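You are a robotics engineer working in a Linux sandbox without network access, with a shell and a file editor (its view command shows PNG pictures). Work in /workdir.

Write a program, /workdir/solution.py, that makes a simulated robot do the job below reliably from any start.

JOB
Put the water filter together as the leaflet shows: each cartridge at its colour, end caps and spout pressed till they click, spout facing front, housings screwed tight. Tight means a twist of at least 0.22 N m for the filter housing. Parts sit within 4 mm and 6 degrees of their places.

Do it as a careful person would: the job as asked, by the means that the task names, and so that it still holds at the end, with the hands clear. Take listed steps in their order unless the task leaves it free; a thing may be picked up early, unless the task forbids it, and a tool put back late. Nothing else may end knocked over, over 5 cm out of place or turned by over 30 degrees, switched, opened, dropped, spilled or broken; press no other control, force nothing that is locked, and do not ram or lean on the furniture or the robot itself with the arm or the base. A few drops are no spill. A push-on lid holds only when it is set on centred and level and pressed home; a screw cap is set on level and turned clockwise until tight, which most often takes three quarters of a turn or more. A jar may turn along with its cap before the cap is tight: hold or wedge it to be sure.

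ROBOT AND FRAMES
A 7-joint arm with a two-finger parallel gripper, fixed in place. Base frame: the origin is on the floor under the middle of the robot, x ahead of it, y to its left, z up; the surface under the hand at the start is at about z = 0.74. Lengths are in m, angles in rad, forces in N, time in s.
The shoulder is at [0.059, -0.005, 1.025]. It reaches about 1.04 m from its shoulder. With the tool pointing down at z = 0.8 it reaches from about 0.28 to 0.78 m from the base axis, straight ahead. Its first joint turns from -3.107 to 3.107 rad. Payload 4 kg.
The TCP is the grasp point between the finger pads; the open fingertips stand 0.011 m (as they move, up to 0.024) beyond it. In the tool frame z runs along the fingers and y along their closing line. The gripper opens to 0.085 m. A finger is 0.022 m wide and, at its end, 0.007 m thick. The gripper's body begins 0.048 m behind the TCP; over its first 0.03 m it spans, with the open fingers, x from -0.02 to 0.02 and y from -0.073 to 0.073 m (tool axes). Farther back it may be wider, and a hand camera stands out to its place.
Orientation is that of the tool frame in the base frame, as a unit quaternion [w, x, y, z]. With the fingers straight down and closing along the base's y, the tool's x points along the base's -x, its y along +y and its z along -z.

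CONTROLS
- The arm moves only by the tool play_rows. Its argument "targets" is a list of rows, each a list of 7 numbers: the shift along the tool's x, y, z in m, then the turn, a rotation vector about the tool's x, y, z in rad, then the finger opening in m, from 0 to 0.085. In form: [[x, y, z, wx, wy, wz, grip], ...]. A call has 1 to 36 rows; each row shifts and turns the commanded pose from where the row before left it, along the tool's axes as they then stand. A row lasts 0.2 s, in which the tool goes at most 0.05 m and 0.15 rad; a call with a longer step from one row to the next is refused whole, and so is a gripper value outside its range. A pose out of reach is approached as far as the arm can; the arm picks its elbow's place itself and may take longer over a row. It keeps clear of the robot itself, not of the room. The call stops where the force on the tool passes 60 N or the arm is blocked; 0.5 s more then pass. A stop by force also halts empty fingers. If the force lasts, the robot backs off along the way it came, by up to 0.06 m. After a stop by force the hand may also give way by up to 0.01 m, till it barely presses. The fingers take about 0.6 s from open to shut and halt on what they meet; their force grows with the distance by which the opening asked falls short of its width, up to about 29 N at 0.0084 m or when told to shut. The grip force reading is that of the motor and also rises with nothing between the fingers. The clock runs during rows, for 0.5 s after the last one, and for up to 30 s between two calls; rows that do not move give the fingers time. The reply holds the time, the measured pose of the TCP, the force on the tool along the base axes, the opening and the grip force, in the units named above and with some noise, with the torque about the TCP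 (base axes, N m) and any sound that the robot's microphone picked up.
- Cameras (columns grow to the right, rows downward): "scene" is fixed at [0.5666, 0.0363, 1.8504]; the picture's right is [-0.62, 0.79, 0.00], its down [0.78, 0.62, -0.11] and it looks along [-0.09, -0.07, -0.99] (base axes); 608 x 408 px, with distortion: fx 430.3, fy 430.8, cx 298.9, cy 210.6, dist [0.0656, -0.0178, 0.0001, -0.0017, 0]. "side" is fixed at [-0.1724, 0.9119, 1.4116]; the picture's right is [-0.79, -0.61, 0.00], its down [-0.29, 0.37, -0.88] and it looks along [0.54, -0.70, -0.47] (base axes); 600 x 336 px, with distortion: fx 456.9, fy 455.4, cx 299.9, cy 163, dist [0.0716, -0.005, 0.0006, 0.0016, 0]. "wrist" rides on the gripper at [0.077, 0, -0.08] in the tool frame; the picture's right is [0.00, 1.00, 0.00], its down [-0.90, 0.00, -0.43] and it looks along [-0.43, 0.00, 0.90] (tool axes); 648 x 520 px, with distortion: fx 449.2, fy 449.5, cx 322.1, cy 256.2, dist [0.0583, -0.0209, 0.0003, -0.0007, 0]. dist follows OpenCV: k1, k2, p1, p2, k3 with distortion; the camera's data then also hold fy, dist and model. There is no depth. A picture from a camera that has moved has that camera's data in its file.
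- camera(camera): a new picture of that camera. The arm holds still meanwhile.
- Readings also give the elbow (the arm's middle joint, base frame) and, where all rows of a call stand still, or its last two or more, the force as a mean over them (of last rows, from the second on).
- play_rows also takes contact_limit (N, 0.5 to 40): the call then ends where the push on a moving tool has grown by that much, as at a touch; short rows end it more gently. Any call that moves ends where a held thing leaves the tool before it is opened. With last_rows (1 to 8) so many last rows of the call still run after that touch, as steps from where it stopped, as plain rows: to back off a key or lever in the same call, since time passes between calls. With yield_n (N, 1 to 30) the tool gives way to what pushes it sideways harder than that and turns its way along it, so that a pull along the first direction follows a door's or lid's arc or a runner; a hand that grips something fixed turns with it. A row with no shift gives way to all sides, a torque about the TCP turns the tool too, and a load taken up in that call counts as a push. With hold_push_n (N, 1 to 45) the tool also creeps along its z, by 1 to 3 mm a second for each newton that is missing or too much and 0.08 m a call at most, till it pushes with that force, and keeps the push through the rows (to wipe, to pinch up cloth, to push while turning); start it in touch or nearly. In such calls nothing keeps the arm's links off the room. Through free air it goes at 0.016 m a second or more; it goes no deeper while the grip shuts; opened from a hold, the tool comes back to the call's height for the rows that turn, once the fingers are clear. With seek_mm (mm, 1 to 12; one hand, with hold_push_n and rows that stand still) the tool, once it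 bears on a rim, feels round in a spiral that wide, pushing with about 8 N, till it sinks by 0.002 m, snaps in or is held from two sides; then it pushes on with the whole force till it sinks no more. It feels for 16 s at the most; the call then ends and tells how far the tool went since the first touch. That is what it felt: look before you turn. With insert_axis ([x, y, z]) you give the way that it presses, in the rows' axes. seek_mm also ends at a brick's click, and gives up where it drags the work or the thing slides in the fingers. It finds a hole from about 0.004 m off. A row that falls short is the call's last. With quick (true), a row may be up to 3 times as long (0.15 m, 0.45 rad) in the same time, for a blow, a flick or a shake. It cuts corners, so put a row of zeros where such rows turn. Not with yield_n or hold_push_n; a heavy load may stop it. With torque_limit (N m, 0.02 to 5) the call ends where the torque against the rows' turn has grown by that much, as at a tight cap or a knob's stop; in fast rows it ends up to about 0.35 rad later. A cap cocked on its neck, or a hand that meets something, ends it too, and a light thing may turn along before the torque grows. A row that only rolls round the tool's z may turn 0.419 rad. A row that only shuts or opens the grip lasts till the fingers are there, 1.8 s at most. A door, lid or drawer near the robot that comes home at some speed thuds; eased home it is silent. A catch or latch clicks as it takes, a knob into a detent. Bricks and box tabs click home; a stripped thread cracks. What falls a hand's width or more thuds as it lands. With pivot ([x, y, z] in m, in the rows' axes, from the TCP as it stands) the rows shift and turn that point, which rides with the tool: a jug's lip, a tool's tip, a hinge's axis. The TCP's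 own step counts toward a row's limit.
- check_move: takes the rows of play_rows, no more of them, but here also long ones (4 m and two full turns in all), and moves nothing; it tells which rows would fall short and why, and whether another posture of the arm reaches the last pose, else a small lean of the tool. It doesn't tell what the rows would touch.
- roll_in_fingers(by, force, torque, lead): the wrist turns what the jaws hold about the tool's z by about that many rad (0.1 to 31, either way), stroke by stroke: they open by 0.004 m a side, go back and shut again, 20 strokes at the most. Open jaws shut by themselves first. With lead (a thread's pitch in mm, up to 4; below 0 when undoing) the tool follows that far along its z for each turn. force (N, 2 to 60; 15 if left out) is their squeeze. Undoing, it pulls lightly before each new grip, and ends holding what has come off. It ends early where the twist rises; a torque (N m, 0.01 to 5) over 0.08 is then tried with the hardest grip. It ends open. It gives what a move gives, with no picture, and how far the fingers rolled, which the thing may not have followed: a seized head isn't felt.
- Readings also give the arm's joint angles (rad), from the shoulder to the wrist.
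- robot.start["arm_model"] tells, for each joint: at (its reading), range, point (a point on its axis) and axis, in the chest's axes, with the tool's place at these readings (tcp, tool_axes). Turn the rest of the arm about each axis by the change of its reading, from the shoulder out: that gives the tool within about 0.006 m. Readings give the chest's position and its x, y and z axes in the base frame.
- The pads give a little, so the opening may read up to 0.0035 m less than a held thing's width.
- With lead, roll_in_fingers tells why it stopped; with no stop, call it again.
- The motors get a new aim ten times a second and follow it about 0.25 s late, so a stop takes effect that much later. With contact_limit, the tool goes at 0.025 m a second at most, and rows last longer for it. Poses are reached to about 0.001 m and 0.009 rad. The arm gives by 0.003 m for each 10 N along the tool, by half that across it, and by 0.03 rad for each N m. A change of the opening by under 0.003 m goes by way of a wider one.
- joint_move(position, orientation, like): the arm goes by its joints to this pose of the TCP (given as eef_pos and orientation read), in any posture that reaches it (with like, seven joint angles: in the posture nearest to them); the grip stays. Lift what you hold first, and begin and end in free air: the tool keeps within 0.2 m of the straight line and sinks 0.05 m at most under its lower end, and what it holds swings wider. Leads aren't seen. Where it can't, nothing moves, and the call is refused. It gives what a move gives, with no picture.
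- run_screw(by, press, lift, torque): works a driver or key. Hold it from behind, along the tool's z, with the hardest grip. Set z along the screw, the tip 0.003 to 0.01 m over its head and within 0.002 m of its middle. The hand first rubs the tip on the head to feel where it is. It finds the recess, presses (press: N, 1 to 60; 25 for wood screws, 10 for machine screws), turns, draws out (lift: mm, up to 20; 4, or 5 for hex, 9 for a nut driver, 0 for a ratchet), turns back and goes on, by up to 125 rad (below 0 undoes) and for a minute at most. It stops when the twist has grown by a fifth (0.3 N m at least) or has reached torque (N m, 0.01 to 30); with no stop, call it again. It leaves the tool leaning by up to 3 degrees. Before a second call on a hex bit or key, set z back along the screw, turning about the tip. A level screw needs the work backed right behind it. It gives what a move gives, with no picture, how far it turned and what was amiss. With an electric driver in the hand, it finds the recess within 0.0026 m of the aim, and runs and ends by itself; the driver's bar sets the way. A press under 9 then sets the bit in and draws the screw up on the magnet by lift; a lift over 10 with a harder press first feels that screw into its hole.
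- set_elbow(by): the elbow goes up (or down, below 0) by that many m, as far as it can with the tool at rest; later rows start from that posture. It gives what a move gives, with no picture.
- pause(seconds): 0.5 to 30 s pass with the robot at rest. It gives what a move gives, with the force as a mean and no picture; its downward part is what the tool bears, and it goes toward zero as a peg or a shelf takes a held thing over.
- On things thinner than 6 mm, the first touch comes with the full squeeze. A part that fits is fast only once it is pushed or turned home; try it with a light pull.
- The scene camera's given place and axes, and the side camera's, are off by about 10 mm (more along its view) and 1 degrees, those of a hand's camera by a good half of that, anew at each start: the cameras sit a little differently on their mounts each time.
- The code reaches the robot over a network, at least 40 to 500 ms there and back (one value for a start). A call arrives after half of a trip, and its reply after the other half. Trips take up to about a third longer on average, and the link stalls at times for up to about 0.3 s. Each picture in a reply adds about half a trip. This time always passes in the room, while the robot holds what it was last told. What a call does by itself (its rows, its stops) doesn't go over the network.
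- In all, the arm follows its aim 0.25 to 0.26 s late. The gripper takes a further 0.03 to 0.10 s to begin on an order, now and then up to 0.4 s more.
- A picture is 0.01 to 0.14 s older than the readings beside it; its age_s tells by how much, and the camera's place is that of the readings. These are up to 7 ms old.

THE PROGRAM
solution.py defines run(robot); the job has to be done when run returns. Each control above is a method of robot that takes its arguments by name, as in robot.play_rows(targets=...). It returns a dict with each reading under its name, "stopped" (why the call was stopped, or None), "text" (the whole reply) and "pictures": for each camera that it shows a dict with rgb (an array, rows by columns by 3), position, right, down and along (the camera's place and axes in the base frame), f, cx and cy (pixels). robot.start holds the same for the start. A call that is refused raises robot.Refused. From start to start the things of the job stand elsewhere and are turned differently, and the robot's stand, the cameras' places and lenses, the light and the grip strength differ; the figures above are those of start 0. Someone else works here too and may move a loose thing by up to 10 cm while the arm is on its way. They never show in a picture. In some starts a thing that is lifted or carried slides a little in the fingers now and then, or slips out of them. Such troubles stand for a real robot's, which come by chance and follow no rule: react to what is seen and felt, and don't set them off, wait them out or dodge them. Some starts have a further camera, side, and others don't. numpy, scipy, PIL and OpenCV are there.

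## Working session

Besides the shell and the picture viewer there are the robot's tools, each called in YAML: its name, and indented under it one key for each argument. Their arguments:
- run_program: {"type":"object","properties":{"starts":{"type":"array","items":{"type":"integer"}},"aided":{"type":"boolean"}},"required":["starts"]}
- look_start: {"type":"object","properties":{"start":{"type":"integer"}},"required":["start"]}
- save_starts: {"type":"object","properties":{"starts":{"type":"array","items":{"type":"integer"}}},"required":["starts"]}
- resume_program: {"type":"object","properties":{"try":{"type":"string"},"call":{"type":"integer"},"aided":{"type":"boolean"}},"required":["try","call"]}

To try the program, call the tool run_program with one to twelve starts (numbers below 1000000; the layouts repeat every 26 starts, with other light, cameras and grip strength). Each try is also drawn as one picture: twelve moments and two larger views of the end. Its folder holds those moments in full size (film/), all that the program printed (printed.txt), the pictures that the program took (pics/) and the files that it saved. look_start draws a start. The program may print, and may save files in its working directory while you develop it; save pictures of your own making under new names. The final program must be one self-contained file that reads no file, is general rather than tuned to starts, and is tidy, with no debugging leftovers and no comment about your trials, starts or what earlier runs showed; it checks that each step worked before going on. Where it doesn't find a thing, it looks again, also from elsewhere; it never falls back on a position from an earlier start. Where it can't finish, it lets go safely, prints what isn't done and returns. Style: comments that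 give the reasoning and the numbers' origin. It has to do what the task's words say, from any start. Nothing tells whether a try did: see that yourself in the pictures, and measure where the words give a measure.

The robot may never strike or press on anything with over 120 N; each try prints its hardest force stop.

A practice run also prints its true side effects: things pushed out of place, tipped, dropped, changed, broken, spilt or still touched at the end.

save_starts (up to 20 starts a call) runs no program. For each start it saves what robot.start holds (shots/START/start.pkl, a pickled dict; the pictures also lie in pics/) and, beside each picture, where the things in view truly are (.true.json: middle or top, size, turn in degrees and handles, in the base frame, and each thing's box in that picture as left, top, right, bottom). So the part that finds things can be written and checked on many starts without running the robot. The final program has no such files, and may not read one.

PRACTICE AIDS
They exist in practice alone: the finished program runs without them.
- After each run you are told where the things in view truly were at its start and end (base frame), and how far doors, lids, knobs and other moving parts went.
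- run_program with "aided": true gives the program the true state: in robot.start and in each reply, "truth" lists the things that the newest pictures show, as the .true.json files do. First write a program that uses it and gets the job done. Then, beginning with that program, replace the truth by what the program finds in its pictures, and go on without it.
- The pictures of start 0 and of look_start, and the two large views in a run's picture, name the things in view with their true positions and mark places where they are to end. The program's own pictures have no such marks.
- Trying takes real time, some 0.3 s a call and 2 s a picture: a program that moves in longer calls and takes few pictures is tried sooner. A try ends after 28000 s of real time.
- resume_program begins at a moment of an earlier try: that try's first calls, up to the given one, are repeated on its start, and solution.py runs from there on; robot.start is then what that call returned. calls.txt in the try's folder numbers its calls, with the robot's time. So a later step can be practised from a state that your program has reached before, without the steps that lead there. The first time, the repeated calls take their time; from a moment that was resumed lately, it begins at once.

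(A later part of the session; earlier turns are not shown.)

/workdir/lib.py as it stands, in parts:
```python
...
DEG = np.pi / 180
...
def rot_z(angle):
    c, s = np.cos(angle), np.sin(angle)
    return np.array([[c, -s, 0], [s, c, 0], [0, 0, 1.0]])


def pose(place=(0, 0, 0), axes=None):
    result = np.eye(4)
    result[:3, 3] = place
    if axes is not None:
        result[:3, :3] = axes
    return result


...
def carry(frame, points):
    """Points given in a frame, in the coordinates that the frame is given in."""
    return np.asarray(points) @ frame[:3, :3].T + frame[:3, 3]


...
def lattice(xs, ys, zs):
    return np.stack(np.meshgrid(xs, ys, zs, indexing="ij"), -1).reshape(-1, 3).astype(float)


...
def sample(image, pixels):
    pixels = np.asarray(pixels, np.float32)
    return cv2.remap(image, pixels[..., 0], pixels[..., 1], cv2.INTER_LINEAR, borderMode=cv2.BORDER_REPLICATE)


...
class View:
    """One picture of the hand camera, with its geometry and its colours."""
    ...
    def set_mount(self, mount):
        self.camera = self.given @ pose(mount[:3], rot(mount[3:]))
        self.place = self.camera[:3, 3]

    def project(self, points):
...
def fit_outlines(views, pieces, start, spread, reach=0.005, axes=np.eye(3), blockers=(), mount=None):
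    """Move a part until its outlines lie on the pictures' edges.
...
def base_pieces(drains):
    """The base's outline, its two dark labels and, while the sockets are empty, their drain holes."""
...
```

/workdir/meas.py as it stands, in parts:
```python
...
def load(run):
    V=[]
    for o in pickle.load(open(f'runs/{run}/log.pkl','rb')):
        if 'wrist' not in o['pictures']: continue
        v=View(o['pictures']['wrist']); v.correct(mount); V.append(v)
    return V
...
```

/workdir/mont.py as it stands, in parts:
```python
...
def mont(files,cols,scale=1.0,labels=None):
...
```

```bash
cd /workdir && cat src/c_see.py && cat t3.py && cat ex_lib.py
```

```text
# ---------------------------------------------------------------- pictures

def sample(image, pixels):
    pixels = np.asarray(pixels, np.float32)
    return cv2.remap(image, pixels[..., 0], pixels[..., 1], cv2.INTER_LINEAR, borderMode=cv2.BORDER_REPLICATE)


def wood_colour(rgb):
    """The table's colour in a picture, and the share of the picture that it takes."""
    pixels = rgb[::4, ::4].reshape(-1, 3)
    log = np.log(pixels + 4)
    warm = (log[:, 0] - log[:, 2] > 0.28) & (log[:, 0] - log[:, 1] < 0.55) & (log[:, 1] - log[:, 2] < 0.7)
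    return (np.median(pixels[warm], 0) if warm.any() else np.median(pixels, 0)), warm.mean()


class View:
    """One picture of the hand camera, with its geometry and its colours."""

    WOOD = np.array([1.31, 1.0, 0.75], np.float32)      # the table's colour where white is white

    def __init__(self, picture, opening, mount, wood=None):
        self.rgb = np.asarray(picture["rgb"], np.float32)
        self.size = np.array(self.rgb.shape[1::-1])
        self.focal = np.array([picture["f"], picture.get("fy", picture["f"])])
        self.centre = np.array([picture["cx"], picture["cy"]])
        self.dist = np.asarray(picture.get("dist", np.zeros(5)), float)
        axes = Rotation.from_matrix(np.array([picture["right"], picture["down"], picture["along"]]).T).as_matrix()
        self.given = pose(picture["position"], axes)
        # The given place follows the hand itself, more truly than the joint readings do.
        self.tool = self.given @ inverse(CAMERA)
        self.opening = opening
        self.set_mount(mount)
        # The table is the reference for the light: its hue from a wide view, its brightness from this one.
        own, share = wood_colour(self.rgb)
        self.wood = own if wood is None else wood * (own[1] / wood[1] if share > 0.15 else 1)
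        self.maps = {}

    def set_mount(self, mount):
        self.camera = self.given @ pose(mount[:3], rot(mount[3:]))
        self.place = self.camera[:3, 3]

    def project(self, points):
        q = (np.asarray(points) - self.place) @ self.camera[:3, :3]
        depth = np.maximum(q[..., 2], 1e-3)
        # Far outside the picture the lens formula would fold points back in.
        x, y = np.clip(q[..., 0] / depth, -1.3, 1.3), np.clip(q[..., 1] / depth, -1.3, 1.3)
        k1, k2, p1, p2, k3 = self.dist
        r2 = x * x + y * y
        gain = 1 + r2 * (k1 + r2 * (k2 + r2 * k3))
        u = x * gain + 2 * p1 * x * y + p2 * (r2 + 2 * x * x)
        v = y * gain + p1 * (r2 + 2 * y * y) + 2 * p2 * x * y
        return np.stack([u, v], -1) * self.focal + self.centre

    def pixels_per_metre(self, point):
        return self.focal[0] / np.linalg.norm(point - self.place)

    def colour(self, name):
        """How much each pixel is of the named colour, from 0 to 1."""
        if not self.maps:
            light = cv2.GaussianBlur(self.rgb, (0, 0), 0.7) * (self.WOOD / self.wood).astype(np.float32)
            log = np.log(light + 0.04)
            # Log ratios to green don't change in shade. They are: wood (0.26, -0.27), white and black
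            # about (0, 0), red (0.9, -0.3), yellow (0.24, -1.45), green (-0.6, -0.43), blue (-0.5, 0.5).
            r, b, bright = log[..., 0] - log[..., 1], log[..., 2] - log[..., 1], light[..., 1]
            grey = ramp(b - r, -0.42, -0.24) * ramp(r, -0.32, -0.16)
            woody = ramp(np.hypot(r - 0.26, b + 0.32), 0.3, 0.16)
            self.maps = {
                "red": ramp(r, 0.42, 0.68) * ramp(b, -0.9, -0.7),
                "yellow": ramp(b, -0.6, -1.0) * ramp(r, 0.7, 0.55),
                "green": ramp(r, -0.1, -0.4) * ramp(b, -0.08, -0.22),
                "blue": ramp(b - r, 0.3, 0.7) * ramp(b, 0.08, 0.22),
                "grey": grey,
                "white": grey * ramp(bright, 0.6, 0.9),
                "black": grey * ramp(bright, 0.95, 0.7),
                "wood": woody,
                "pale": woody * ramp(bright, 1.05, 1.35) * ramp(b + r, 0.0, -0.1),     # the block and the rest
                "dark": np.clip(1 - light[..., 0] / 2, 0, 1),                          # print on the white base
            }
        return self.maps[name]

    def clear(self, blockers=()):
        """1 where neither the fingers nor the given convex bodies cover the picture, else 0."""
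        mask = np.ones(self.rgb.shape[:2], np.uint8)
        fingers = [carry(self.tool, np.vstack([np.c_[np.full(len(c), x), c] for x in (-half, half)]))
                   for half, c in finger_pieces(self.opening)]
        for body in [*fingers, *blockers]:
            # Only what lies before the lens can be drawn.
            body = body[(body - self.place) @ self.camera[:3, 2] > 0.005]
            if len(body) > 2:
                cv2.fillConvexPoly(mask, cv2.convexHull(np.round(self.project(body)).astype(np.int32)), 0)
        return cv2.erode(mask, np.ones((7, 7), np.uint8), borderValue=0).astype(np.float32)


# ---------------------------------------------------------------- fitting outlines

def silhouette(view, frame, body):
    """Points of a convex body that lie on its outline in a view, and the outline's outward normals."""
    pixels = view.project(carry(frame, body))
    a = cv2.convexHull(pixels.astype(np.float32), returnPoints=False)[:, 0]
    b = np.roll(a, -1)
    side = pixels[b] - pixels[a]
    length = np.maximum(np.linalg.norm(side, axis=1), 1e-9)
    ends = np.r_[0, np.cumsum(length)]
    marks = np.arange(0, ends[-1], max(1.5, ends[-1] / 150))
    k = np.searchsorted(ends, marks, "right") - 1
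    share = ((marks - ends[k]) / length[k])[:, None]
    normals = unit(np.c_[side[k, 1], -side[k, 0]])
    normals *= np.sign(((pixels[a[k]] - pixels[a].mean(0)) * normals).sum(1))[:, None]
    return body[a[k]] * (1 - share) + body[b[k]] * share, normals


def find_edges(view, colour, pixels, normals, reach):
    """Along each normal, the spot where the colour ends, and whether there is one within reach."""
    steps = np.arange(-reach - 4, reach + 4.01, 0.5)
    lines = pixels[:, None] + steps[None, :, None] * normals[:, None]
    drop = -2 * ndimage.gaussian_filter1d(sample(view.colour(colour), lines), 2, order=1, axis=1)
    best = (drop * (abs(steps) <= reach) * (1 - 0.4 * (steps / reach) ** 2)).argmax(1)
    # The colour maps are not linear in the light, so the exact spot is the raw picture's steepest change.
    change = (ndimage.gaussian_filter1d(sample(view.rgb, lines), 1.2, order=1, axis=1) ** 2).sum(2)
    offset = steps[best]
    for _ in range(3):
        weight = change * np.exp(-0.5 * ((steps - offset[:, None]) / 1.2) ** 2) + 1e-12
        offset = (weight * steps).sum(1) / weight.sum(1)
    return pixels + offset[:, None] * normals, drop[np.arange(len(best)), best] > (0.05 if colour == "dark" else 0.1)


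@dataclass
class Fit:
    pose: np.ndarray
    quality: float              # the share of the visible outline that lies on an edge
    seen: float                 # the share of the outline that is visible
    mount: np.ndarray = None


def fit_outlines(views, pieces, start, spread, reach=0.005, axes=np.eye(3), blockers=(), mount=None):
    """Move a part until its outlines lie on the pictures' edges.

    pieces are (colour, convex body) in the part's frame. spread holds the expected error of the
    start in three shifts and three turns about the given axes; 0 keeps one fixed. With mount, the
    camera's seat is fitted as well.
    """
    spread = np.r_[spread, [0.006] * 3 + [0.012] * 3 if mount is not None else [0] * 6]
    free = spread > 0

    def unpack(x):
        step = np.zeros(12)
        step[free] = x * spread[free]
        if mount is not None:
            for view in views:
                view.set_mount(mount + step[6:])
        return pose(start[:3, 3] + axes @ step[:3], rot(axes @ step[3:6]) @ start[:3, :3]), step[6:]

    def misfit(x):
        frame = unpack(x)[0]
        return np.concatenate([((v.project(carry(frame, p)) - e) * n).sum(1) for v, p, e, n in found] + [0.5 * x])

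    x, frame = np.zeros(free.sum()), start
    masks = [view.clear(blockers) for view in views]
    widest = max(3.0, reach * max(view.pixels_per_metre(start[:3, 3]) for view in views))
    for pixels_reach in [*np.geomspace(widest, 2.5, 2 + int(np.log2(widest / 2.5) * 1.5)), 2.5]:
        found, visible, total = [], 0, 0
        for view, mask in zip(views, masks):
            for colour, body in pieces:
                points, normals = silhouette(view, frame, body)
                pixels = view.project(carry(frame, points))
                shown = sample(mask, pixels[None])[0] > 0.5 if len(pixels) else np.zeros(0, bool)
                visible, total = visible + shown.sum(), total + len(shown)
                if shown.any():
                    edges, good = find_edges(view, colour, pixels[shown], normals[shown], pixels_reach)
                    found.append((view, points[shown][good], edges[good], normals[shown][good]))
        if sum(len(f[1]) for f in found) < 12:
            return Fit(start, 0.0, visible / max(total, 1), mount)
        if free.any():
            x = least_squares(misfit, x, loss="cauchy", f_scale=max(0.4, pixels_reach / 4), max_nfev=20).x
        frame = unpack(x)[0]
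    on_edge = (abs(misfit(x)[:sum(len(f[1]) for f in found)]) < 1.2).sum()
    return Fit(frame, on_edge / visible, visible / total, None if mount is None else mount + unpack(x)[1])


@lru_cache(maxsize=None)
def part_pieces(kind):
    return [(kind.colour, rings(band)) for band in kind.bands]


@lru_cache(maxsize=None)
def base_pieces(drains):
    """The base's outline, its two dark labels and, while the sockets are empty, their drain holes."""
    x, y = np.array(PLATE_X), np.array(PLATE_Y)
    plate = np.vstack([lattice(x + [cx, -cx], y + [cy, -cy], [-cz, cz - PLATE_THICK])
                       for cx, cy, cz in PLATE_ROUND * (1 - unit(lattice([0, 1, 2], [0, 1, 2], [0, 1, 2])[1:]))])
    pieces = [("grey", plate)]
    for colour in ("black", "green"):
        pieces.append(("dark", lattice(SOCKET_X[colour] + np.array([-1, 1]) * LABEL_HALF[0],
                                       LABEL_Y + np.array([-1, 1]) * LABEL_HALF[1], [0])))
    if drains:
        pieces += [("dark", rings([(DRAIN_RADIUS, 0.0003)], 24) + [at, 0, 0]) for at in SOCKET_X.values()]
    return pieces


# ---------------------------------------------------------------- searching the table

def search(views, probes, level, yaws=(0.0,), around=None, blockers=(), count=1, gap=0.03):
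    """The best places for a pattern that stands at the given height, as (score, pose).

    probes are (colour, weight, points): the colour should show at those points of the pattern, or,
    with a weight below 0, should not. Each probe scores its weight times a mean from -0.5 to 0.5.
    """
    cell = 0.004 if around is None else 0.003
    (x0, x1), (y0, y1) = ((0.1, 1.2), (-0.85, 0.85)) if around is None else [(c - 0.22, c + 0.22) for c in around[:2]]
    xs, ys = np.arange(x0, x1, cell), np.arange(y0, y1, cell)
    margin = int(max(np.linalg.norm(points[:, :2], axis=1).max() for _, _, points in probes) / cell) + 2
    masks = [view.clear(blockers) for view in views]
    layers = {}
    for z in {z for _, _, points in probes for z in points[:, 2]}:
        grid = lattice(xs, ys, [level + z]).reshape(len(xs), len(ys), 3)
        pixels = [view.project(grid) for view in views]
        shown = [sample(mask, p) for mask, p in zip(masks, pixels)]
        for colour in {colour for colour, _, points in probes if z in points[:, 2]}:
            layer = sum(s * (sample(view.colour(colour), p) - 0.5) for view, p, s in zip(views, pixels, shown))
            layers[colour, z] = np.pad(layer / np.maximum(sum(shown), 1), margin)
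    best, best_yaw = np.full((len(xs), len(ys)), -np.inf, np.float32), np.zeros((len(xs), len(ys)))
    for yaw in yaws:
        score = np.zeros_like(best)
        for colour, weight, points in probes:
            part = np.zeros_like(best)
            for (i, j), z in zip(np.round((points @ rot_z(yaw).T)[:, :2] / cell).astype(int) + margin, points[:, 2]):
                part += layers[colour, z][i:i + len(xs), j:j + len(ys)]
            score += part * (weight / len(points))
        best_yaw[score > best] = yaw
        best = np.maximum(best, score)
    results = []
    for _ in range(count):
        i, j = np.unravel_index(best.argmax(), best.shape)
        results.append((float(best[i, j]), pose([xs[i], ys[j], level], rot_z(best_yaw[i, j]))))
        best[np.hypot(xs[:, None] - xs[i], ys[None] - ys[j]) < gap] = -np.inf
    return results


@lru_cache(maxsize=None)
def part_probes(kind):
    """A standing round part: its colour inside its outline, and not just outside."""
    r, top = kind.radius, kind.bands[0][-1][1]
    if kind is GASKET:
        return [("red", 1, rings([(0.0265, 0.004)], 16)), ("red", -1, rings([(0.017, 0.004), (0.037, 0.004)], 8))]
    if kind is HOUSING:
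        return [("blue", 1.5, rings([(0.026, 0.107), (0.0265, 0.095), (0.027, 0.007)], 12)),
                ("blue", -0.5, rings([(r + 0.01, 0.107), (r + 0.01, 0.0)], 8))]
    return [(kind.colour, 1, rings([(0.75 * r, top * share) for share in (0.05, 0.5, 0.95)], 8)),
            (kind.colour, -1, rings([(r + 0.008, 0.0), (r + 0.008, top)], 10))]


def base_probes():
    (x0, x1), (y0, y1) = PLATE_X, PLATE_Y
    return [("white", 1, border(x0 + 0.006, x1 - 0.006, y0 + 0.004, y1 - 0.004, 0, 8)),
            ("white", -1, border(x0 - 0.012, x1 + 0.012, y0 - 0.012, y1 + 0.012, 0, 8)),
            ("green", 0.3, lattice(SOCKET_X["green"] + np.array([-0.018, 0, 0.018]), [LABEL_Y], [0])),
            ("black", 0.3, lattice([-0.018, 0, 0.018], [LABEL_Y], [0]))]


def leaflet_probes():
    slope = SHEET_BACK / SHEET_HEIGHT

    def sheet(ys, heights):
        return np.array([(z * slope, y, z) for y in ys for z in heights])

    across, sides = np.linspace(-0.2, 0.2, 7), np.array([-1, 1])
    return [("white", 0.5, sheet(across, [0.008, 0.12, 0.25])),
            ("wood", 0.5, lattice([-0.012], across, [0.0])),
            ("white", 0.5, sheet(sides * (SHEET_HALF - 0.008), [0.008, 0.06, 0.12])),
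            ("white", -0.5, sheet(sides * (SHEET_HALF + 0.012), [0.008, 0.06, 0.12]))]


def block_probes():
    (x0, x1), (y0, y1) = BLOCK_X, BLOCK_Y
    return [("pale", 1, border(x0 + 0.005, x1 - 0.005, y0 + 0.005, y1 - 0.005, BLOCK_HEIGHT, 5)),
            ("pale", -1, border(x0 - 0.008, x1 + 0.008, y0 - 0.008, y1 + 0.008, BLOCK_HEIGHT, 5))]


def spout_probes():
    """Chrome shows grey only where it faces up: along the bow's back and on the collar's shoulder."""
    back = np.round(bow(np.array([45, 65, 90, 115, 135]) * DEG) + [0.003, 0, 0.002], 3)
    return [("grey", 1, back), ("grey", -1, np.vstack([back + [0, 0.011, 0], back - [0, 0.011, 0]])),
            ("grey", 0.6, rings([(0.0075, COLLAR_HEIGHT)], 8)), ("grey", -0.3, rings([(0.017, COLLAR_HEIGHT)], 8))]

from lib import *
import lib,pickle,time
np.set_printoptions(precision=2,suppress=True,linewidth=200)
L=pickle.load(open('runs/005_start1/log.pkl','rb'))
X=[View(o['pictures']['wrist'],.085,np.zeros(6)) for o in L]
S=X[27:30]
t=time.time(); r=search(S,base_probes(),.768,np.arange(0,360,3)*DEG,count=3,gap=.1); print(time.time()-t,[(round(s,2),p[:3,3],heading(p[:,0])/DEG) for s,p in r])
b=r[0][1]
f=fit_outlines([S[0]],base_pieces(True),b,[.01,.01,.01,0,0,.05],.008); print(f.quality,f.pose[:3,3]*1000,heading(f.pose[:,0])/DEG)
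t=time.time();f=fit_outlines(X[2:27:2],base_pieces(True),f.pose,[.01,.01,.01,0,0,.05],.012,mount=np.zeros(6)); print(time.time()-t,f.quality,f.pose[:3,3]*1000,heading(f.pose[:,0])/DEG,f.mount*1000)
mount=f.mount; base=f.pose
for v in X: v.set_mount(mount)
for R in (.002,.003,.004,.005,.006):
    lib.PLATE_ROUND=R; base_pieces.cache_clear()
    g=fit_outlines(X[2:27:2],base_pieces(True)[:1],base,[.01,.01,.01,0,0,.05],.002); print(R,g.quality,(g.pose-base)[:3,3]*1000)
for name,pr,lev,yaws in (('leaflet',leaflet_probes(),.74,np.arange(-60,61,3)*DEG),('block',block_probes(),.74,np.arange(0,360,5)*DEG),('spout',spout_probes(),.7635,np.arange(0,360,5)*DEG)):
    t=time.time(); r=search(S,pr,lev,yaws,count=3,gap=.1); print(name,round(time.time()-t,1),[(round(s,2),p[:2,3]*1000,round(heading(p[:,0])/DEG)) for s,p in r])
for k in (GASKET,CAP,HOUSING,*CARTRIDGES.values()):
    t=time.time(); r=search(S,part_probes(k),.756 if k is GASKET else .74,count=5)
    print(k.name)
    for s,p in r:
        f=fit_outlines(S,part_pieces(k),p,[.01,.01,0,0,0,0],.006); print('   ',round(s,2),f.pose[:2,3]*1000,round(f.quality,2),round(f.seen,2))
    print(time.time()-t)
import numpy as np, cv2, pickle
from scipy.spatial.transform import Rotation as Rot
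def q2R(q): return Rot.from_quat([q[1],q[2],q[3],q[0]]).as_matrix()
def R2q(R):
    x,y,z,w=Rot.from_matrix(R).as_quat(); return [float(w),float(x),float(y),float(z)]
def Rz(a): return Rot.from_rotvec([0,0,a]).as_matrix()
def Ry(a): return Rot.from_rotvec([0,a,0]).as_matrix()
DOWN=np.diag([1.,-1,-1])
def ori(yaw=0,tilt=0): return Rz(yaw)@Ry(-tilt)@DOWN
CAMP=np.array([.077,0,-.08]); CAMZ=np.array([-.43,0,.903])
class A:
    def __init__(s,robot):
        s.r=robot; s.last=robot.start; s.grip=min(0.085,robot.start['width']); s.log=[]; s.f=open('log.txt','w')
    @property
    def p(s): return np.array(s.last['eef_pos'])
    @property
    def R(s): return q2R(s.last['orientation'])
    def note(s,tag,o):
        s.last=o
        print(tag,'|',file=s.f,flush=True,end=' '); print(file=s.f,flush=True,end='\n',*[' ; '.join(l for l in o['text'].split('\n') if not l.startswith(('chest','elbow','joints allow')))])
    def rows(s,p,R,step=.04,rstep=.14,grip=None):
        if grip is not None: s.grip=grip
        p0,R0=s.p,s.R; rv=Rot.from_matrix(R0.T@R).as_rotvec()
        n=max(1,int(np.ceil(max(np.linalg.norm(p-p0)/step,np.linalg.norm(rv)/rstep))))
        out=[]
        for i in range(n):
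            Ri=R0@Rot.from_rotvec(rv*i/n).as_matrix()
            out.append([*map(float,Ri.T@(p-p0)/n),*map(float,rv/n),float(s.grip)])
        return out
    def go(s,p,R=None,step=.04,grip=None,tag='go',**k):
        p=np.array(p,float); R=s.R if R is None else R
        rows=s.rows(p,R,step,grip=grip)
        for i in range(0,len(rows),36):
            s.note(tag+' %s'%np.round(p,4),s.r.play_rows(targets=rows[i:i+36],**k))
            if s.last['stopped']: break
        return s.last
    def setgrip(s,g):
        s.grip=g; s.note('grip',s.r.play_rows(targets=[[0,0,0,0,0,0,g]])); return s.last
    def look(s,pt,dist,yaw,tilt):
        R=ori(yaw,tilt); s.go(np.array(pt)-R@(CAMP+CAMZ*dist),R); return s.pic()
    def pic(s,c='wrist'):
        o=s.r.camera(camera=c); s.log.append(o); 
        o['state']={k:v for k,v in s.last.items() if k not in ('pictures','truth')}
        pickle.dump(s.log,open('log.pkl','wb'))
        return o
```

View /workdir/start0/pics/000_scene.png

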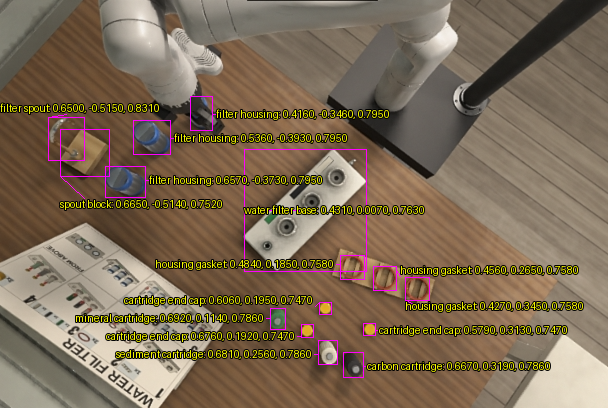

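```bash
cd /workdir && cat tr.py mont.py && ls v runs runs/* | head -120 && cat shots/1/pics/000_scene.true.json | head -120; nproc; free -g
```

```text
import json,glob,pickle,numpy as np
def truth(s):
    out=[]
    for f in sorted(glob.glob(f'shots/{s}/pics/*.true.json')):
        for t in json.load(open(f))['things']:
            if not any(o['name']==t['name'] and o['centre']==t['centre'] for o in out): out.append(t)
    return out
if __name__=='__main__':
  for s in range(26):
    T=truth(s); d=pickle.load(open(f'shots/{s}/start.pkl','rb'))
    print('==',s,d['eef_pos'],d['orientation'],'chest',d['chest position'],list(d['pictures']),len(T))
    for n in sorted(set(t['name'] for t in T)):
        ts=[t for t in T if t['name']==n]
        print('   ',n,ts[0]['size'],ts[0]['foot_top_z'],[(t['centre'][0],t['centre'][1],t['yaw']) for t in ts], [k for k in ts[0] if k not in('name','centre','size','yaw','tilt','foot_top_z','box')])
import sys, cv2, numpy as np
def mont(files,cols,scale=1.0,labels=None):
    ims=[cv2.imread(f) if isinstance(f,str) else f for f in files]
    ims=[cv2.resize(i,None,fx=scale,fy=scale,interpolation=cv2.INTER_AREA if scale<1 else cv2.INTER_CUBIC) for i in ims]
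    h=max(i.shape[0] for i in ims); w=max(i.shape[1] for i in ims)
    rows=(len(ims)+cols-1)//cols
    out=np.zeros((rows*h,cols*w,3),np.uint8)
    for k,i in enumerate(ims):
        i=i.copy()
        lab=labels[k] if labels else (files[k][-34:] if isinstance(files[k],str) else str(k))
        cv2.putText(i,lab,(3,12),cv2.FONT_HERSHEY_SIMPLEX,0.4,(0,255,255),1)
        out[(k//cols)*h:(k//cols)*h+i.shape[0],(k%cols)*w:(k%cols)*w+i.shape[1]]=i
    return out
if __name__=='__main__':
    cv2.imwrite(sys.argv[1],mont(sys.argv[4:],int(sys.argv[2]),float(sys.argv[3])))
runs:
003_start1
004_start1
005_start1
006_start1

runs/003_start1:
pics

runs/004_start1:
calls.txt
film
film.png
log.pkl
pics
printed.txt
solution.py

runs/005_start1:
calls.txt
film
film.png
log.pkl
pics
printed.txt
solution.py

runs/006_start1:
calls.txt
film
film.png
log.pkl
log.txt
pics
printed.txt
solution.py

v:
a.png
b.png
c.png
{"time_s": 0.0, "things": [{"name": "water filter base", "centre": [0.576, 0.058, 0.763], "size": [0.34, 0.12, 0.046], "yaw": -95.0, "tilt": 0, "foot_top_z": [0.74, 0.786], "box": [274, 163, 324, 276]}, {"name": "housing gasket", "centre": [0.44, 0.494, 0.758], "size": [0.058, 0.058, 0.005], "yaw": -72.0, "tilt": 0, "foot_top_z": [0.756, 0.761], "box": [249, 71, 268, 90]}, {"name": "sediment cartridge", "centre": [0.678, 0.361, 0.786], "size": [0.036, 0.036, 0.093], "yaw": -88.0, "tilt": 0, "foot_top_z": [0.74, 0.833], "box": [328, 108, 341, 129]}, {"name": "housing gasket", "centre": [0.466, 0.413, 0.758], "size": [0.058, 0.058, 0.005], "yaw": -72.0, "tilt": 0, "foot_top_z": [0.756, 0.761], "box": [257, 96, 276, 114]}, {"name": "carbon cartridge", "centre": [0.658, 0.513, 0.786], "size": [0.036, 0.036, 0.093], "yaw": -98.0, "tilt": 0, "foot_top_z": [0.74, 0.833], "box": [322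, 61, 335, 84]}, {"name": "housing gasket", "centre": [0.493, 0.332, 0.758], "size": [0.058, 0.058, 0.005], "yaw": -72.0, "tilt": 0, "foot_top_z": [0.756, 0.761], "box": [264, 120, 283, 139]}, {"name": "mineral cartridge", "centre": [0.717, 0.287, 0.786], "size": [0.036, 0.036, 0.093], "yaw": -117.0, "tilt": 0, "foot_top_z": [0.74, 0.833], "box": [340, 132, 355, 152]}, {"name": "cartridge end cap", "centre": [0.712, 0.416, 0.747], "size": [0.028, 0.028, 0.014], "yaw": -95.0, "tilt": 0, "foot_top_z": [0.74, 0.754], "box": [340, 102, 349, 112]}, {"name": "filter housing", "centre": [0.447, -0.178, 0.795], "size": [0.056, 0.056, 0.11], "yaw": -80.0, "tilt": 0, "foot_top_z": [0.74, 0.85], "box": [241, 286, 264, 307]}, {"name": "cartridge end cap", "centre": [0.589, 0.406, 0.747], "size": [0.028, 0.028, 0.014], "yaw": -104.0, "tilt": 0, "foot_top_z": [0.74, 0.754], "box": [301, 104, 310, 114]}, {"name": "filter housing", "centre": [0.589, -0.3, 0.795], "size": [0.056, 0.056, 0.11], "yaw": -71.0, "tilt": 0, "foot_top_z": [0.74, 0.85], "box": [292, 331, 313, 355]}, {"name": "cartridge end cap", "centre": [0.601, 0.307, 0.747], "size": [0.028, 0.028, 0.014], "yaw": -99.0, "tilt": 0, "foot_top_z": [0.74, 0.754], "box": [305, 134, 314, 144]}, {"name": "filter housing", "centre": [0.561, -0.17, 0.795], "size": [0.056, 0.056, 0.11], "yaw": -120.0, "tilt": 0, "foot_top_z": [0.74, 0.85], "box": [283, 284, 303, 304]}, {"name": "filter spout", "centre": [0.707, -0.327, 0.831], "size": [0.02, 0.076, 0.171], "yaw": -126.0, "tilt": 2, "foot_top_z": [0.745, 0.917], "box": [335, 346, 358, 365]}, {"name": "water filter leaflet", "centre": [0.81, -0.012, 0.873], "size": [0.42, 0.193, 0.265], "yaw": -77.0, "tilt": 0, "foot_top_z": [0.74, 1.005], "box": [330, 146, 440, 320]}, {"name": "spout block",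 "centre": [0.719, -0.336, 0.752], "size": [0.07, 0.09, 0.024], "yaw": -126.0, "tilt": 0, "foot_top_z": [0.74, 0.763], "box": [328, 335, 368, 376]}]}2
               total        used        free      shared  buff/cache   available
Mem:               3           0           3           0           0           3
Swap:              0           0           0
```

```bash
cd /workdir && python3 -c "
import pickle,cv2,numpy as np
from mont import mont
L=pickle.load(open('runs/005_start1/log.pkl','rb'))
M=pickle.load(open('runs/006_start1/log.pkl','rb'))
g=lambda o:np.asarray(list(o['pictures'].values())[0]['rgb'])[...,::-1].copy()
cv2.imwrite('v/a.png',mont([g(L[i]) for i in (2,10,27)]+[g(M[i]) for i in (1,5,8,12,14,18)],3,0.8))
"
```

```text
(no output)
```

View /workdir/v/a.png

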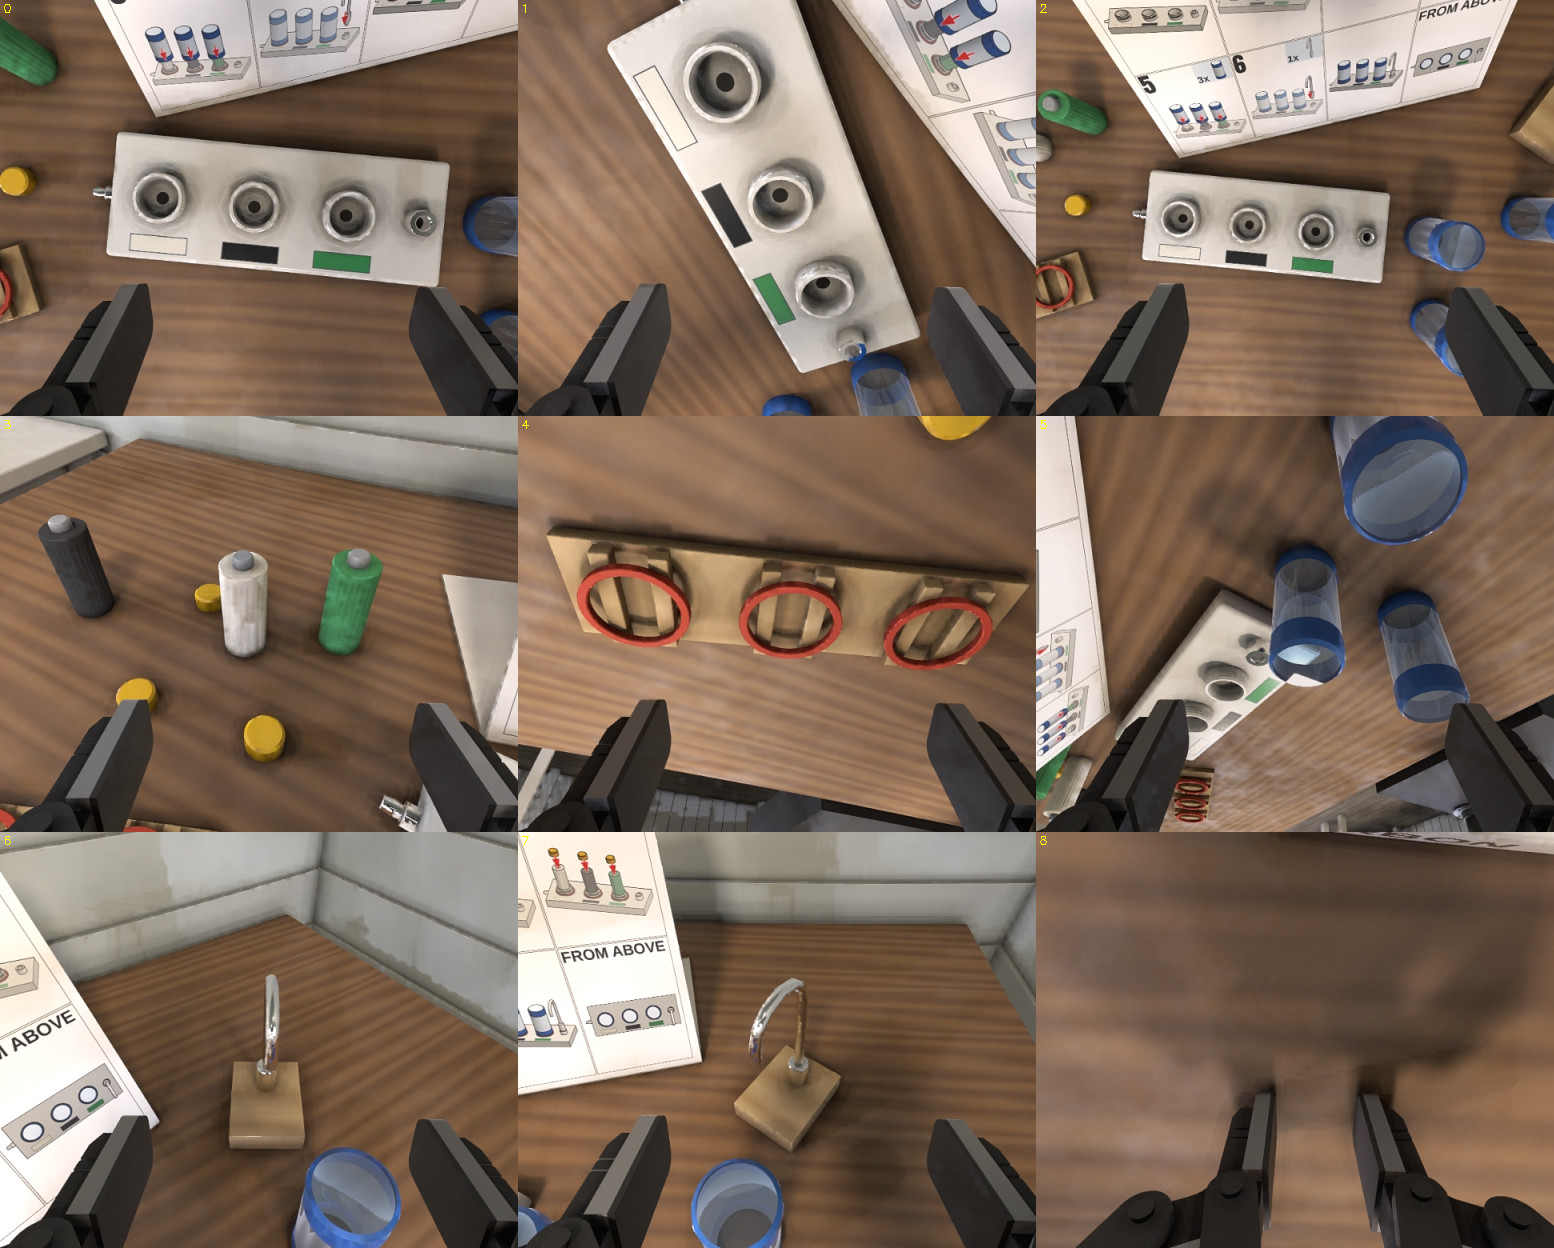

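```bash
cd /workdir && python3 -c "
import pickle
d=pickle.load(open('shots/1/start.pkl','rb'))
print(d.keys()); print(d['arm_model']); print(d['text'])
"; cat runs/006_start1/log.txt | cut -c1-330 | head -30
cat > t4.py <<'E'
from lib import *
import lib,pickle,time
from mont import mont
np.set_printoptions(precision=2,suppress=True,linewidth=200)
L=pickle.load(open('runs/005_start1/log.pkl','rb'))
X=[View(o['pictures']['wrist'],.085,np.zeros(6)) for o in L]
b=pose([.5773,.07,.7677],rot_z(-95.16*DEG))
f=fit_outlines(X[2:27:2],base_pieces(True),b,[.01,.01,.01,0,0,.05],.012,mount=np.zeros(6))
base=f.pose; mount=f.mount
pickle.dump((base,mount),open('s1.pkl','wb'))
ims=[]
for v in X[2:27:2]:
    v.set_mount(mount)
    for z in (.018,):
        xs=np.arange(-.025,.025,.0002)
        g=lattice(xs,xs,[z]).reshape(len(xs),len(xs),3).transpose(1,0,2)[::-1]+[.156,0,0]
        im=sample(v.rgb,v.project(carry(base,g))).astype(np.uint8)[...,::-1].copy()
        for r in (.006,.012): cv2.circle(im,(125,125),int(r/.0002),(0,0,255),1)
        ims.append(im)
cv2.imwrite('v/a.png',mont(ims,5,1.2))
E
python3 t4.py
```

```text
dict_keys(['stopped', 'text', 'time_s', 'eef_pos', 'orientation', 'force', 'moment', 'width', 'gripper_force', 'joint angles', 'elbow', 'chest position', 'chest axes', 'pictures', 'arm_model'])
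{'at': [0.29287, 0.52377, 0.73932, 1.46712, -0.35867, 1.28805, -2.65988], 'range': [[-3.05433, 3.05433], [-2.19911, 2.19911], [-3.05433, 3.05433], [0.03491, 2.53073], [-3.05433, 3.05433], [-2.04204, 2.04204], [-3.05433, 3.05433]], 'point': [[0.06, 0.0, -0.1284], [0.0615, -0.0051, 0.0], [0.1641, 0.0191, 0.1822], [0.2671, 0.0551, 0.3622], [0.4469, -0.0317, 0.3021], [0.5373, -0.0785, 0.2727], [0.5376, -0.0784, 0.1053]], 'axis': [[0.0, 0.0, 1.0], [-0.2886, 0.9574, 0.0], [-0.4788, -0.1444, -0.866], [0.3454, 0.8759, -0.337], [-0.8524, 0.443, 0.2779], [0.4612, 0.8873, 0.0002], [-0.0011, 0.0004, 1.0]], 'slides': [False, False, False, False, False, False, False], 'tcp': [0.5377, -0.0784, -0.0368], 'tool_axes': [[-1.0, -0.0022, -0.0011], [-0.0022, 1.0, -0.0004], [0.0011, -0.0004, -1.0]]}
time_s: 0.0
eef_pos: [0.5378, -0.0786, 0.988]
orientation: [0.001, -0.001, 1.0, 0.0]
force: [-0.5, -0.2, 0.5]
moment: [-0.02, 0.0, 0.01]
width: 0.0851
gripper_force: 0.0
joint angles: [0.293, 0.524, 0.74, 1.468, -0.358, 1.288, -2.66]
elbow: [0.2666, 0.0577, 1.3865]
chest position: [-0.0002, 0.0, 1.0247]
chest axes: [[1.0, -0.0002, 0.0], [0.0002, 1.0, 0.0], [0.0, 0.0, 1.0]]
go [0.5 0.  1.1] | time_s: 1.4 ; eef_pos: [0.4999, 0.0, 1.0998] ; orientation: [0.002, -0.001, 1.0, -0.001] ; force: [0.2, 1.0, -0.1] ; moment: [-0.03, 0.03, -0.02] ; width: 0.0851 ; gripper_force: 0.1 ; joint angles: [0.518, 0.347, 0.773, 1.346, -0.237, 1.539, -2.908]
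jm | time_s: 10.7 ; eef_pos: [0.4997, 0.0, 1.1001] ; orientation: [0.0, 1.0, 0.001, 0.0] ; force: [-0.6, 0.6, 0.8] ; moment: [0.0, 0.03, 0.02] ; width: 0.0851 ; gripper_force: 0.0 ; joint angles: [0.012, 0.304, 0.021, 1.321, -0.005, 1.518, 0.01]
go [0.55 0.25 1.05] | time_s: 13.5 ; eef_pos: [0.552, 0.2486, 1.0508] ; orientation: [-0.029, 0.97, 0.169, 0.171] ; force: [0.5, -0.1, 0.4] ; moment: [0.0, 0.0, 0.0] ; width: 0.0851 ; gripper_force: 0.2 ; joint angles: [0.4, 0.351, -0.138, 1.478, 0.131, 0.976, -0.23]
go [0.62   0.3114 0.9016] | time_s: 15.2 ; eef_pos: [0.6188, 0.3121, 0.9007] ; orientation: [-0.058, 0.943, 0.21, 0.252] ; force: [-0.2, 0.7, 0.4] ; moment: [-0.02, 0.05, 0.0] ; width: 0.0851 ; gripper_force: 0.0 ; joint angles: [0.476, 0.618, -0.079, 1.641, 0.241, 0.37, -0.29]
go [0.6188 0.3121 1.    ] | time_s: 17.5 ; eef_pos: [0.6191, 0.3121, 0.9992] ; orientation: [-0.058, 0.943, 0.21, 0.252] ; force: [0.0, 0.6, 0.5] ; moment: [0.01, -0.01, -0.01] ; width: 0.0851 ; gripper_force: 0.1 ; joint angles: [0.436, 0.499, -0.14, 1.496, 0.194, 0.635, -0.229]
go [0.539  0.2736 0.8756] | time_s: 20.5 ; eef_pos: [0.5384, 0.2746, 0.8769] ; orientation: [-0.122, 0.799, 0.176, 0.563] ; force: [-0.5, -0.4, 0.0] ; moment: [-0.02, 0.02, -0.01] ; width: 0.0851 ; gripper_force: 0.1 ; joint angles: [0.922, 0.93, 0.41, 2.468, -0.101, -1.384, -0.365]
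go [0.5384 0.2746 1.    ] | time_s: 22.2 ; eef_pos: [0.5383, 0.2743, 0.9997] ; orientation: [-0.124, 0.799, 0.176, 0.561] ; force: [-0.3, -0.2, 1.1] ; moment: [0.02, 0.08, 0.01] ; width: 0.0851 ; gripper_force: 0.1 ; joint angles: [0.979, 0.456, 0.482, 2.443, -0.035, -0.922, -0.209]
go [0.6392 0.387  0.9153] | time_s: 27.0 ; eef_pos: [0.637, 0.3851, 0.9162] ; orientation: [0.102, 0.581, 0.805, -0.058] ; force: [-0.2, 0.1, -0.8] ; moment: [0.02, 0.01, 0.0] ; width: 0.0851 ; gripper_force: 0.0 ; joint angles: [0.672, 1.295, -0.709, 0.066, 0.932, 1.855, 1.236] ; out of reach, approached as far as the arm can: 
go [0.637  0.3851 1.    ] | time_s: 28.4 ; eef_pos: [0.6362, 0.3836, 0.9274] ; orientation: [0.102, 0.581, 0.805, -0.057] ; force: [0.1, -0.1, 0.5] ; moment: [0.03, 0.02, -0.01] ; width: 0.0851 ; gripper_force: 0.1 ; joint angles: [0.684, 1.295, -0.7, 0.021, 0.935, 1.883, 1.262] ; out of reach, approached as far as the arm can: 
go [0.7074 0.2736 0.9305] | time_s: 29.2 ; eef_pos: [0.6362, 0.38, 0.9258] ; orientation: [0.103, 0.607, 0.786, -0.057] ; force: [-0.4, 0.8, -0.5] ; moment: [-0.05, 0.01, -0.02] ; width: 0.0851 ; gripper_force: 0.1 ; joint angles: [0.681, 1.297, -0.696, 0.021, 0.932, 1.888, 1.201] ; out of reach, approached as far as the arm can
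go [0.6362 0.38   1.    ] | time_s: 30.5 ; eef_pos: [0.6351, 0.3787, 0.9388] ; orientation: [0.105, 0.607, 0.786, -0.054] ; force: [-0.3, -0.4, 0.7] ; moment: [0.03, 0.03, 0.0] ; width: 0.0851 ; gripper_force: 0.1 ; joint angles: [0.674, 1.271, -0.696, 0.047, 0.929, 1.89, 1.19] ; out of reach, approached as far as the arm can: r
go [0.4349 0.3985 0.855 ] | time_s: 34.0 ; eef_pos: [0.435, 0.398, 0.8548] ; orientation: [-0.049, 0.953, 0.212, 0.21] ; force: [-0.5, 0.3, -0.9] ; moment: [-0.01, -0.03, -0.02] ; width: 0.0851 ; gripper_force: 0.1 ; joint angles: [0.927, 0.572, 0.009, 1.88, 0.578, 0.349, -0.995]
go [0.435 0.398 0.95 ] | time_s: 35.6 ; eef_pos: [0.435, 0.3981, 0.9502] ; orientation: [-0.049, 0.953, 0.212, 0.21] ; force: [0.0, 0.3, -0.2] ; moment: [0.03, 0.01, 0.01] ; width: 0.0851 ; gripper_force: 0.1 ; joint angles: [0.822, 0.421, -0.138, 1.759, 0.447, 0.621, -0.82]
go [0.5048 0.4311 0.8515] | time_s: 37.9 ; eef_pos: [0.5048, 0.4306, 0.8524] ; orientation: [0.037, 0.962, 0.211, -0.168] ; force: [-0.4, -0.9, 0.2] ; moment: [-0.01, -0.03, 0.02] ; width: 0.0851 ; gripper_force: 0.0 ; joint angles: [0.696, 1.302, -0.201, 0.26, 0.08, 1.913, -0.335]
go [0.5048 0.4306 0.95  ] | time_s: 39.3 ; eef_pos: [0.5039, 0.4305, 0.8869] ; orientation: [0.038, 0.962, 0.211, -0.168] ; force: [0.1, 0.5, 0.4] ; moment: [-0.03, 0.0, -0.03] ; width: 0.0851 ; gripper_force: 0.1 ; joint angles: [0.714, 1.328, -0.194, 0.086, 0.079, 2.059, -0.333] ; out of reach, approached as far as the arm can
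go [0.4541 0.4456 0.8548] | time_s: 42.2 ; eef_pos: [0.4528, 0.4461, 0.8542] ; orientation: [0.107, 0.565, 0.814, -0.076] ; force: [0.7, 0.0, 0.1] ; moment: [-0.02, 0.0, 0.01] ; width: 0.0851 ; gripper_force: 0.1 ; joint angles: [0.85, 0.979, -0.271, 0.974, 0.435, 1.4, 0.791]
go [0.4528 0.4461 0.95  ] | time_s: 43.8 ; eef_pos: [0.4531, 0.4451, 0.9497] ; orientation: [0.106, 0.567, 0.814, -0.074] ; force: [-0.1, -0.4, -0.3] ; moment: [-0.01, 0.03, -0.03] ; width: 0.0851 ; gripper_force: 0.0 ; joint angles: [0.855, 0.897, -0.278, 0.827, 0.414, 1.609, 0.855]
go [0.5  0.1  1.05] | time_s: 47.3 ; eef_pos: [0.5008, 0.101, 1.0507] ; orientation: [0.0, 1.0, -0.002, 0.002] ; force: [0.7, -0.4, 0.1] ; moment: [0.04, 0.01, -0.01] ; width: 0.0851 ; gripper_force: 0.0 ; joint angles: [0.29, 0.344, 0.096, 1.421, -0.033, 1.375, -0.195]
go [ 0.5269 -0.17    0.935 ] | time_s: 49.8 ; eef_pos: [0.5263, -0.171, 0.9367] ; orientation: [0.002, 0.977, 0.002, 0.215] ; force: [0.1, -0.1, -0.7] ; moment: [-0.01, 0.01, 0.04] ; width: 0.0851 ; gripper_force: 0.1 ; joint angles: [-0.475, 0.335, -0.003, 1.944, -0.396, 0.503, 0.789]
go [ 0.5263 -0.171   1.05  ] | time_s: 51.4 ; eef_pos: [0.5251, -0.171, 1.0499] ; orientation: [0.002, 0.977, 0.002, 0.215] ; force: [1.2, 0.7, 0.4] ; moment: [-0.03, 0.0, -0.01] ; width: 0.0851 ; gripper_force: 0.2 ; joint angles: [-0.421, 0.19, 0.063, 1.728, -0.272, 0.85, 0.625]
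go [ 0.6109 -0.2565  0.9576] | time_s: 55.0 ; eef_pos: [0.611, -0.256, 0.9566] ; orientation: [-0.089, 0.853, -0.493, -0.149] ; force: [0.7, 0.9, 0.4] ; moment: [0.04, 0.0, 0.01] ; width: 0.0851 ; gripper_force: 0.0 ; joint angles: [-0.548, 1.175, -0.237, 0.218, 0.016, 2.044, -0.618]
go [ 0.611 -0.256  1.05 ] | time_s: 56.1 ; eef_pos: [0.611, -0.256, 0.9565] ; orientation: [-0.089, 0.853, -0.492, -0.149] ; force: [-0.5, -0.2, -0.1] ; moment: [-0.03, 0.01, -0.01] ; width: 0.0851 ; gripper_force: 0.0 ; joint angles: [-0.548, 1.176, -0.234, 0.216, 0.014, 2.044, -0.618] ; out of reach, approached as far as the a
go [ 0.4123 -0.1438  0.9378] | time_s: 59.7 ; eef_pos: [0.4537, -0.1667, 0.9422] ; orientation: [0.019, 0.896, -0.178, 0.406] ; force: [-1.0, 0.3, 0.8] ; moment: [0.02, 0.01, 0.0] ; width: 0.0851 ; gripper_force: 0.0 ; joint angles: [-1.225, 0.274, -0.757, 2.525, 0.131, -0.394, 0.03] ; out of reach, approached as far as the arm 
go [ 0.4537 -0.1667  1.05  ] | time_s: 62.0 ; eef_pos: [0.4534, -0.167, 1.0504] ; orientation: [0.018, 0.894, -0.178, 0.41] ; force: [-0.1, -0.2, -0.3] ; moment: [-0.01, 0.02, -0.04] ; width: 0.0851 ; gripper_force: 0.1 ; joint angles: [-2.346, 0.29, -1.969, 2.302, 0.661, 0.143, -0.531]
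go [ 0.6109 -0.0835  0.9576] | time_s: 66.1 ; eef_pos: [0.6097, -0.0838, 0.9563] ; orientation: [0.087, 0.853, 0.492, -0.153] ; force: [-0.1, 0.2, 0.5] ; moment: [0.02, -0.04, -0.02] ; width: 0.0851 ; gripper_force: 0.1 ; joint angles: [-0.347, 0.967, -0.974, 0.998, 0.96, 1.777, 0.635]
go [ 0.6097 -0.0838  1.05  ] | time_s: 68.6 ; eef_pos: [0.6106, -0.0834, 1.0495] ; orientation: [0.087, 0.853, 0.492, -0.153] ; force: [-0.5, -0.4, -0.2] ; moment: [0.03, -0.03, 0.0] ; width: 0.0851 ; gripper_force: 0.1 ; joint angles: [-0.262, 0.888, -0.908, 0.752, 0.918, 1.962, 0.801]
go [ 0.55 -0.3   1.1 ] | time_s: 72.0 ; eef_pos: [0.5503, -0.3009, 1.0992] ; orientation: [0.063, 0.934, -0.249, 0.248] ; force: [0.1, 0.1, -0.6] ; moment: [0.04, 0.0, -0.03] ; width: 0.0851 ; gripper_force: 0.0 ; joint angles: [-1.173, 0.401, -0.897, 1.473, 0.466, 0.918, -0.318]
go [ 0.6619 -0.2936  1.0066] | time_s: 73.5 ; eef_pos: [0.6622, -0.2934, 1.0066] ; orientation: [0.093, 0.907, -0.295, 0.285] ; force: [0.2, 0.4, 1.0] ; moment: [0.0, 0.03, -0.05] ; width: 0.0851 ; gripper_force: 0.0 ; joint angles: [-0.754, 0.6, -0.606, 1.456, 0.817, 0.707, -0.81]
go [ 0.6622 -0.2934  1.08  ] | time_s: 74.9 ; eef_pos: [0.6622, -0.2935, 1.0807] ; orientation: [0.094, 0.907, -0.295, 0.286] ; force: [-1.2, -0.9, -1.5] ; moment: [0.03, -0.02, 0.05] ; width: 0.0851 ; gripper_force: 0.0 ; joint angles: [-0.775, 0.552, -0.667, 1.3, 0.703, 0.887, -0.663]
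go [ 0.5869 -0.2391  0.957 ] | time_s: 79.2 ; eef_pos: [0.5864, -0.2385, 0.9572] ; orientation: [0.18, 0.778, -0.252, 0.546] ; force: [0.5, -0.1, -1.0] ; moment: [-0.02, 0.0, 0.02] ; width: 0.0851 ; gripper_force: 0.0 ; joint angles: [-0.635, 0.695, -0.557, 2.33, 2.587, 1.22, -2.716]
```

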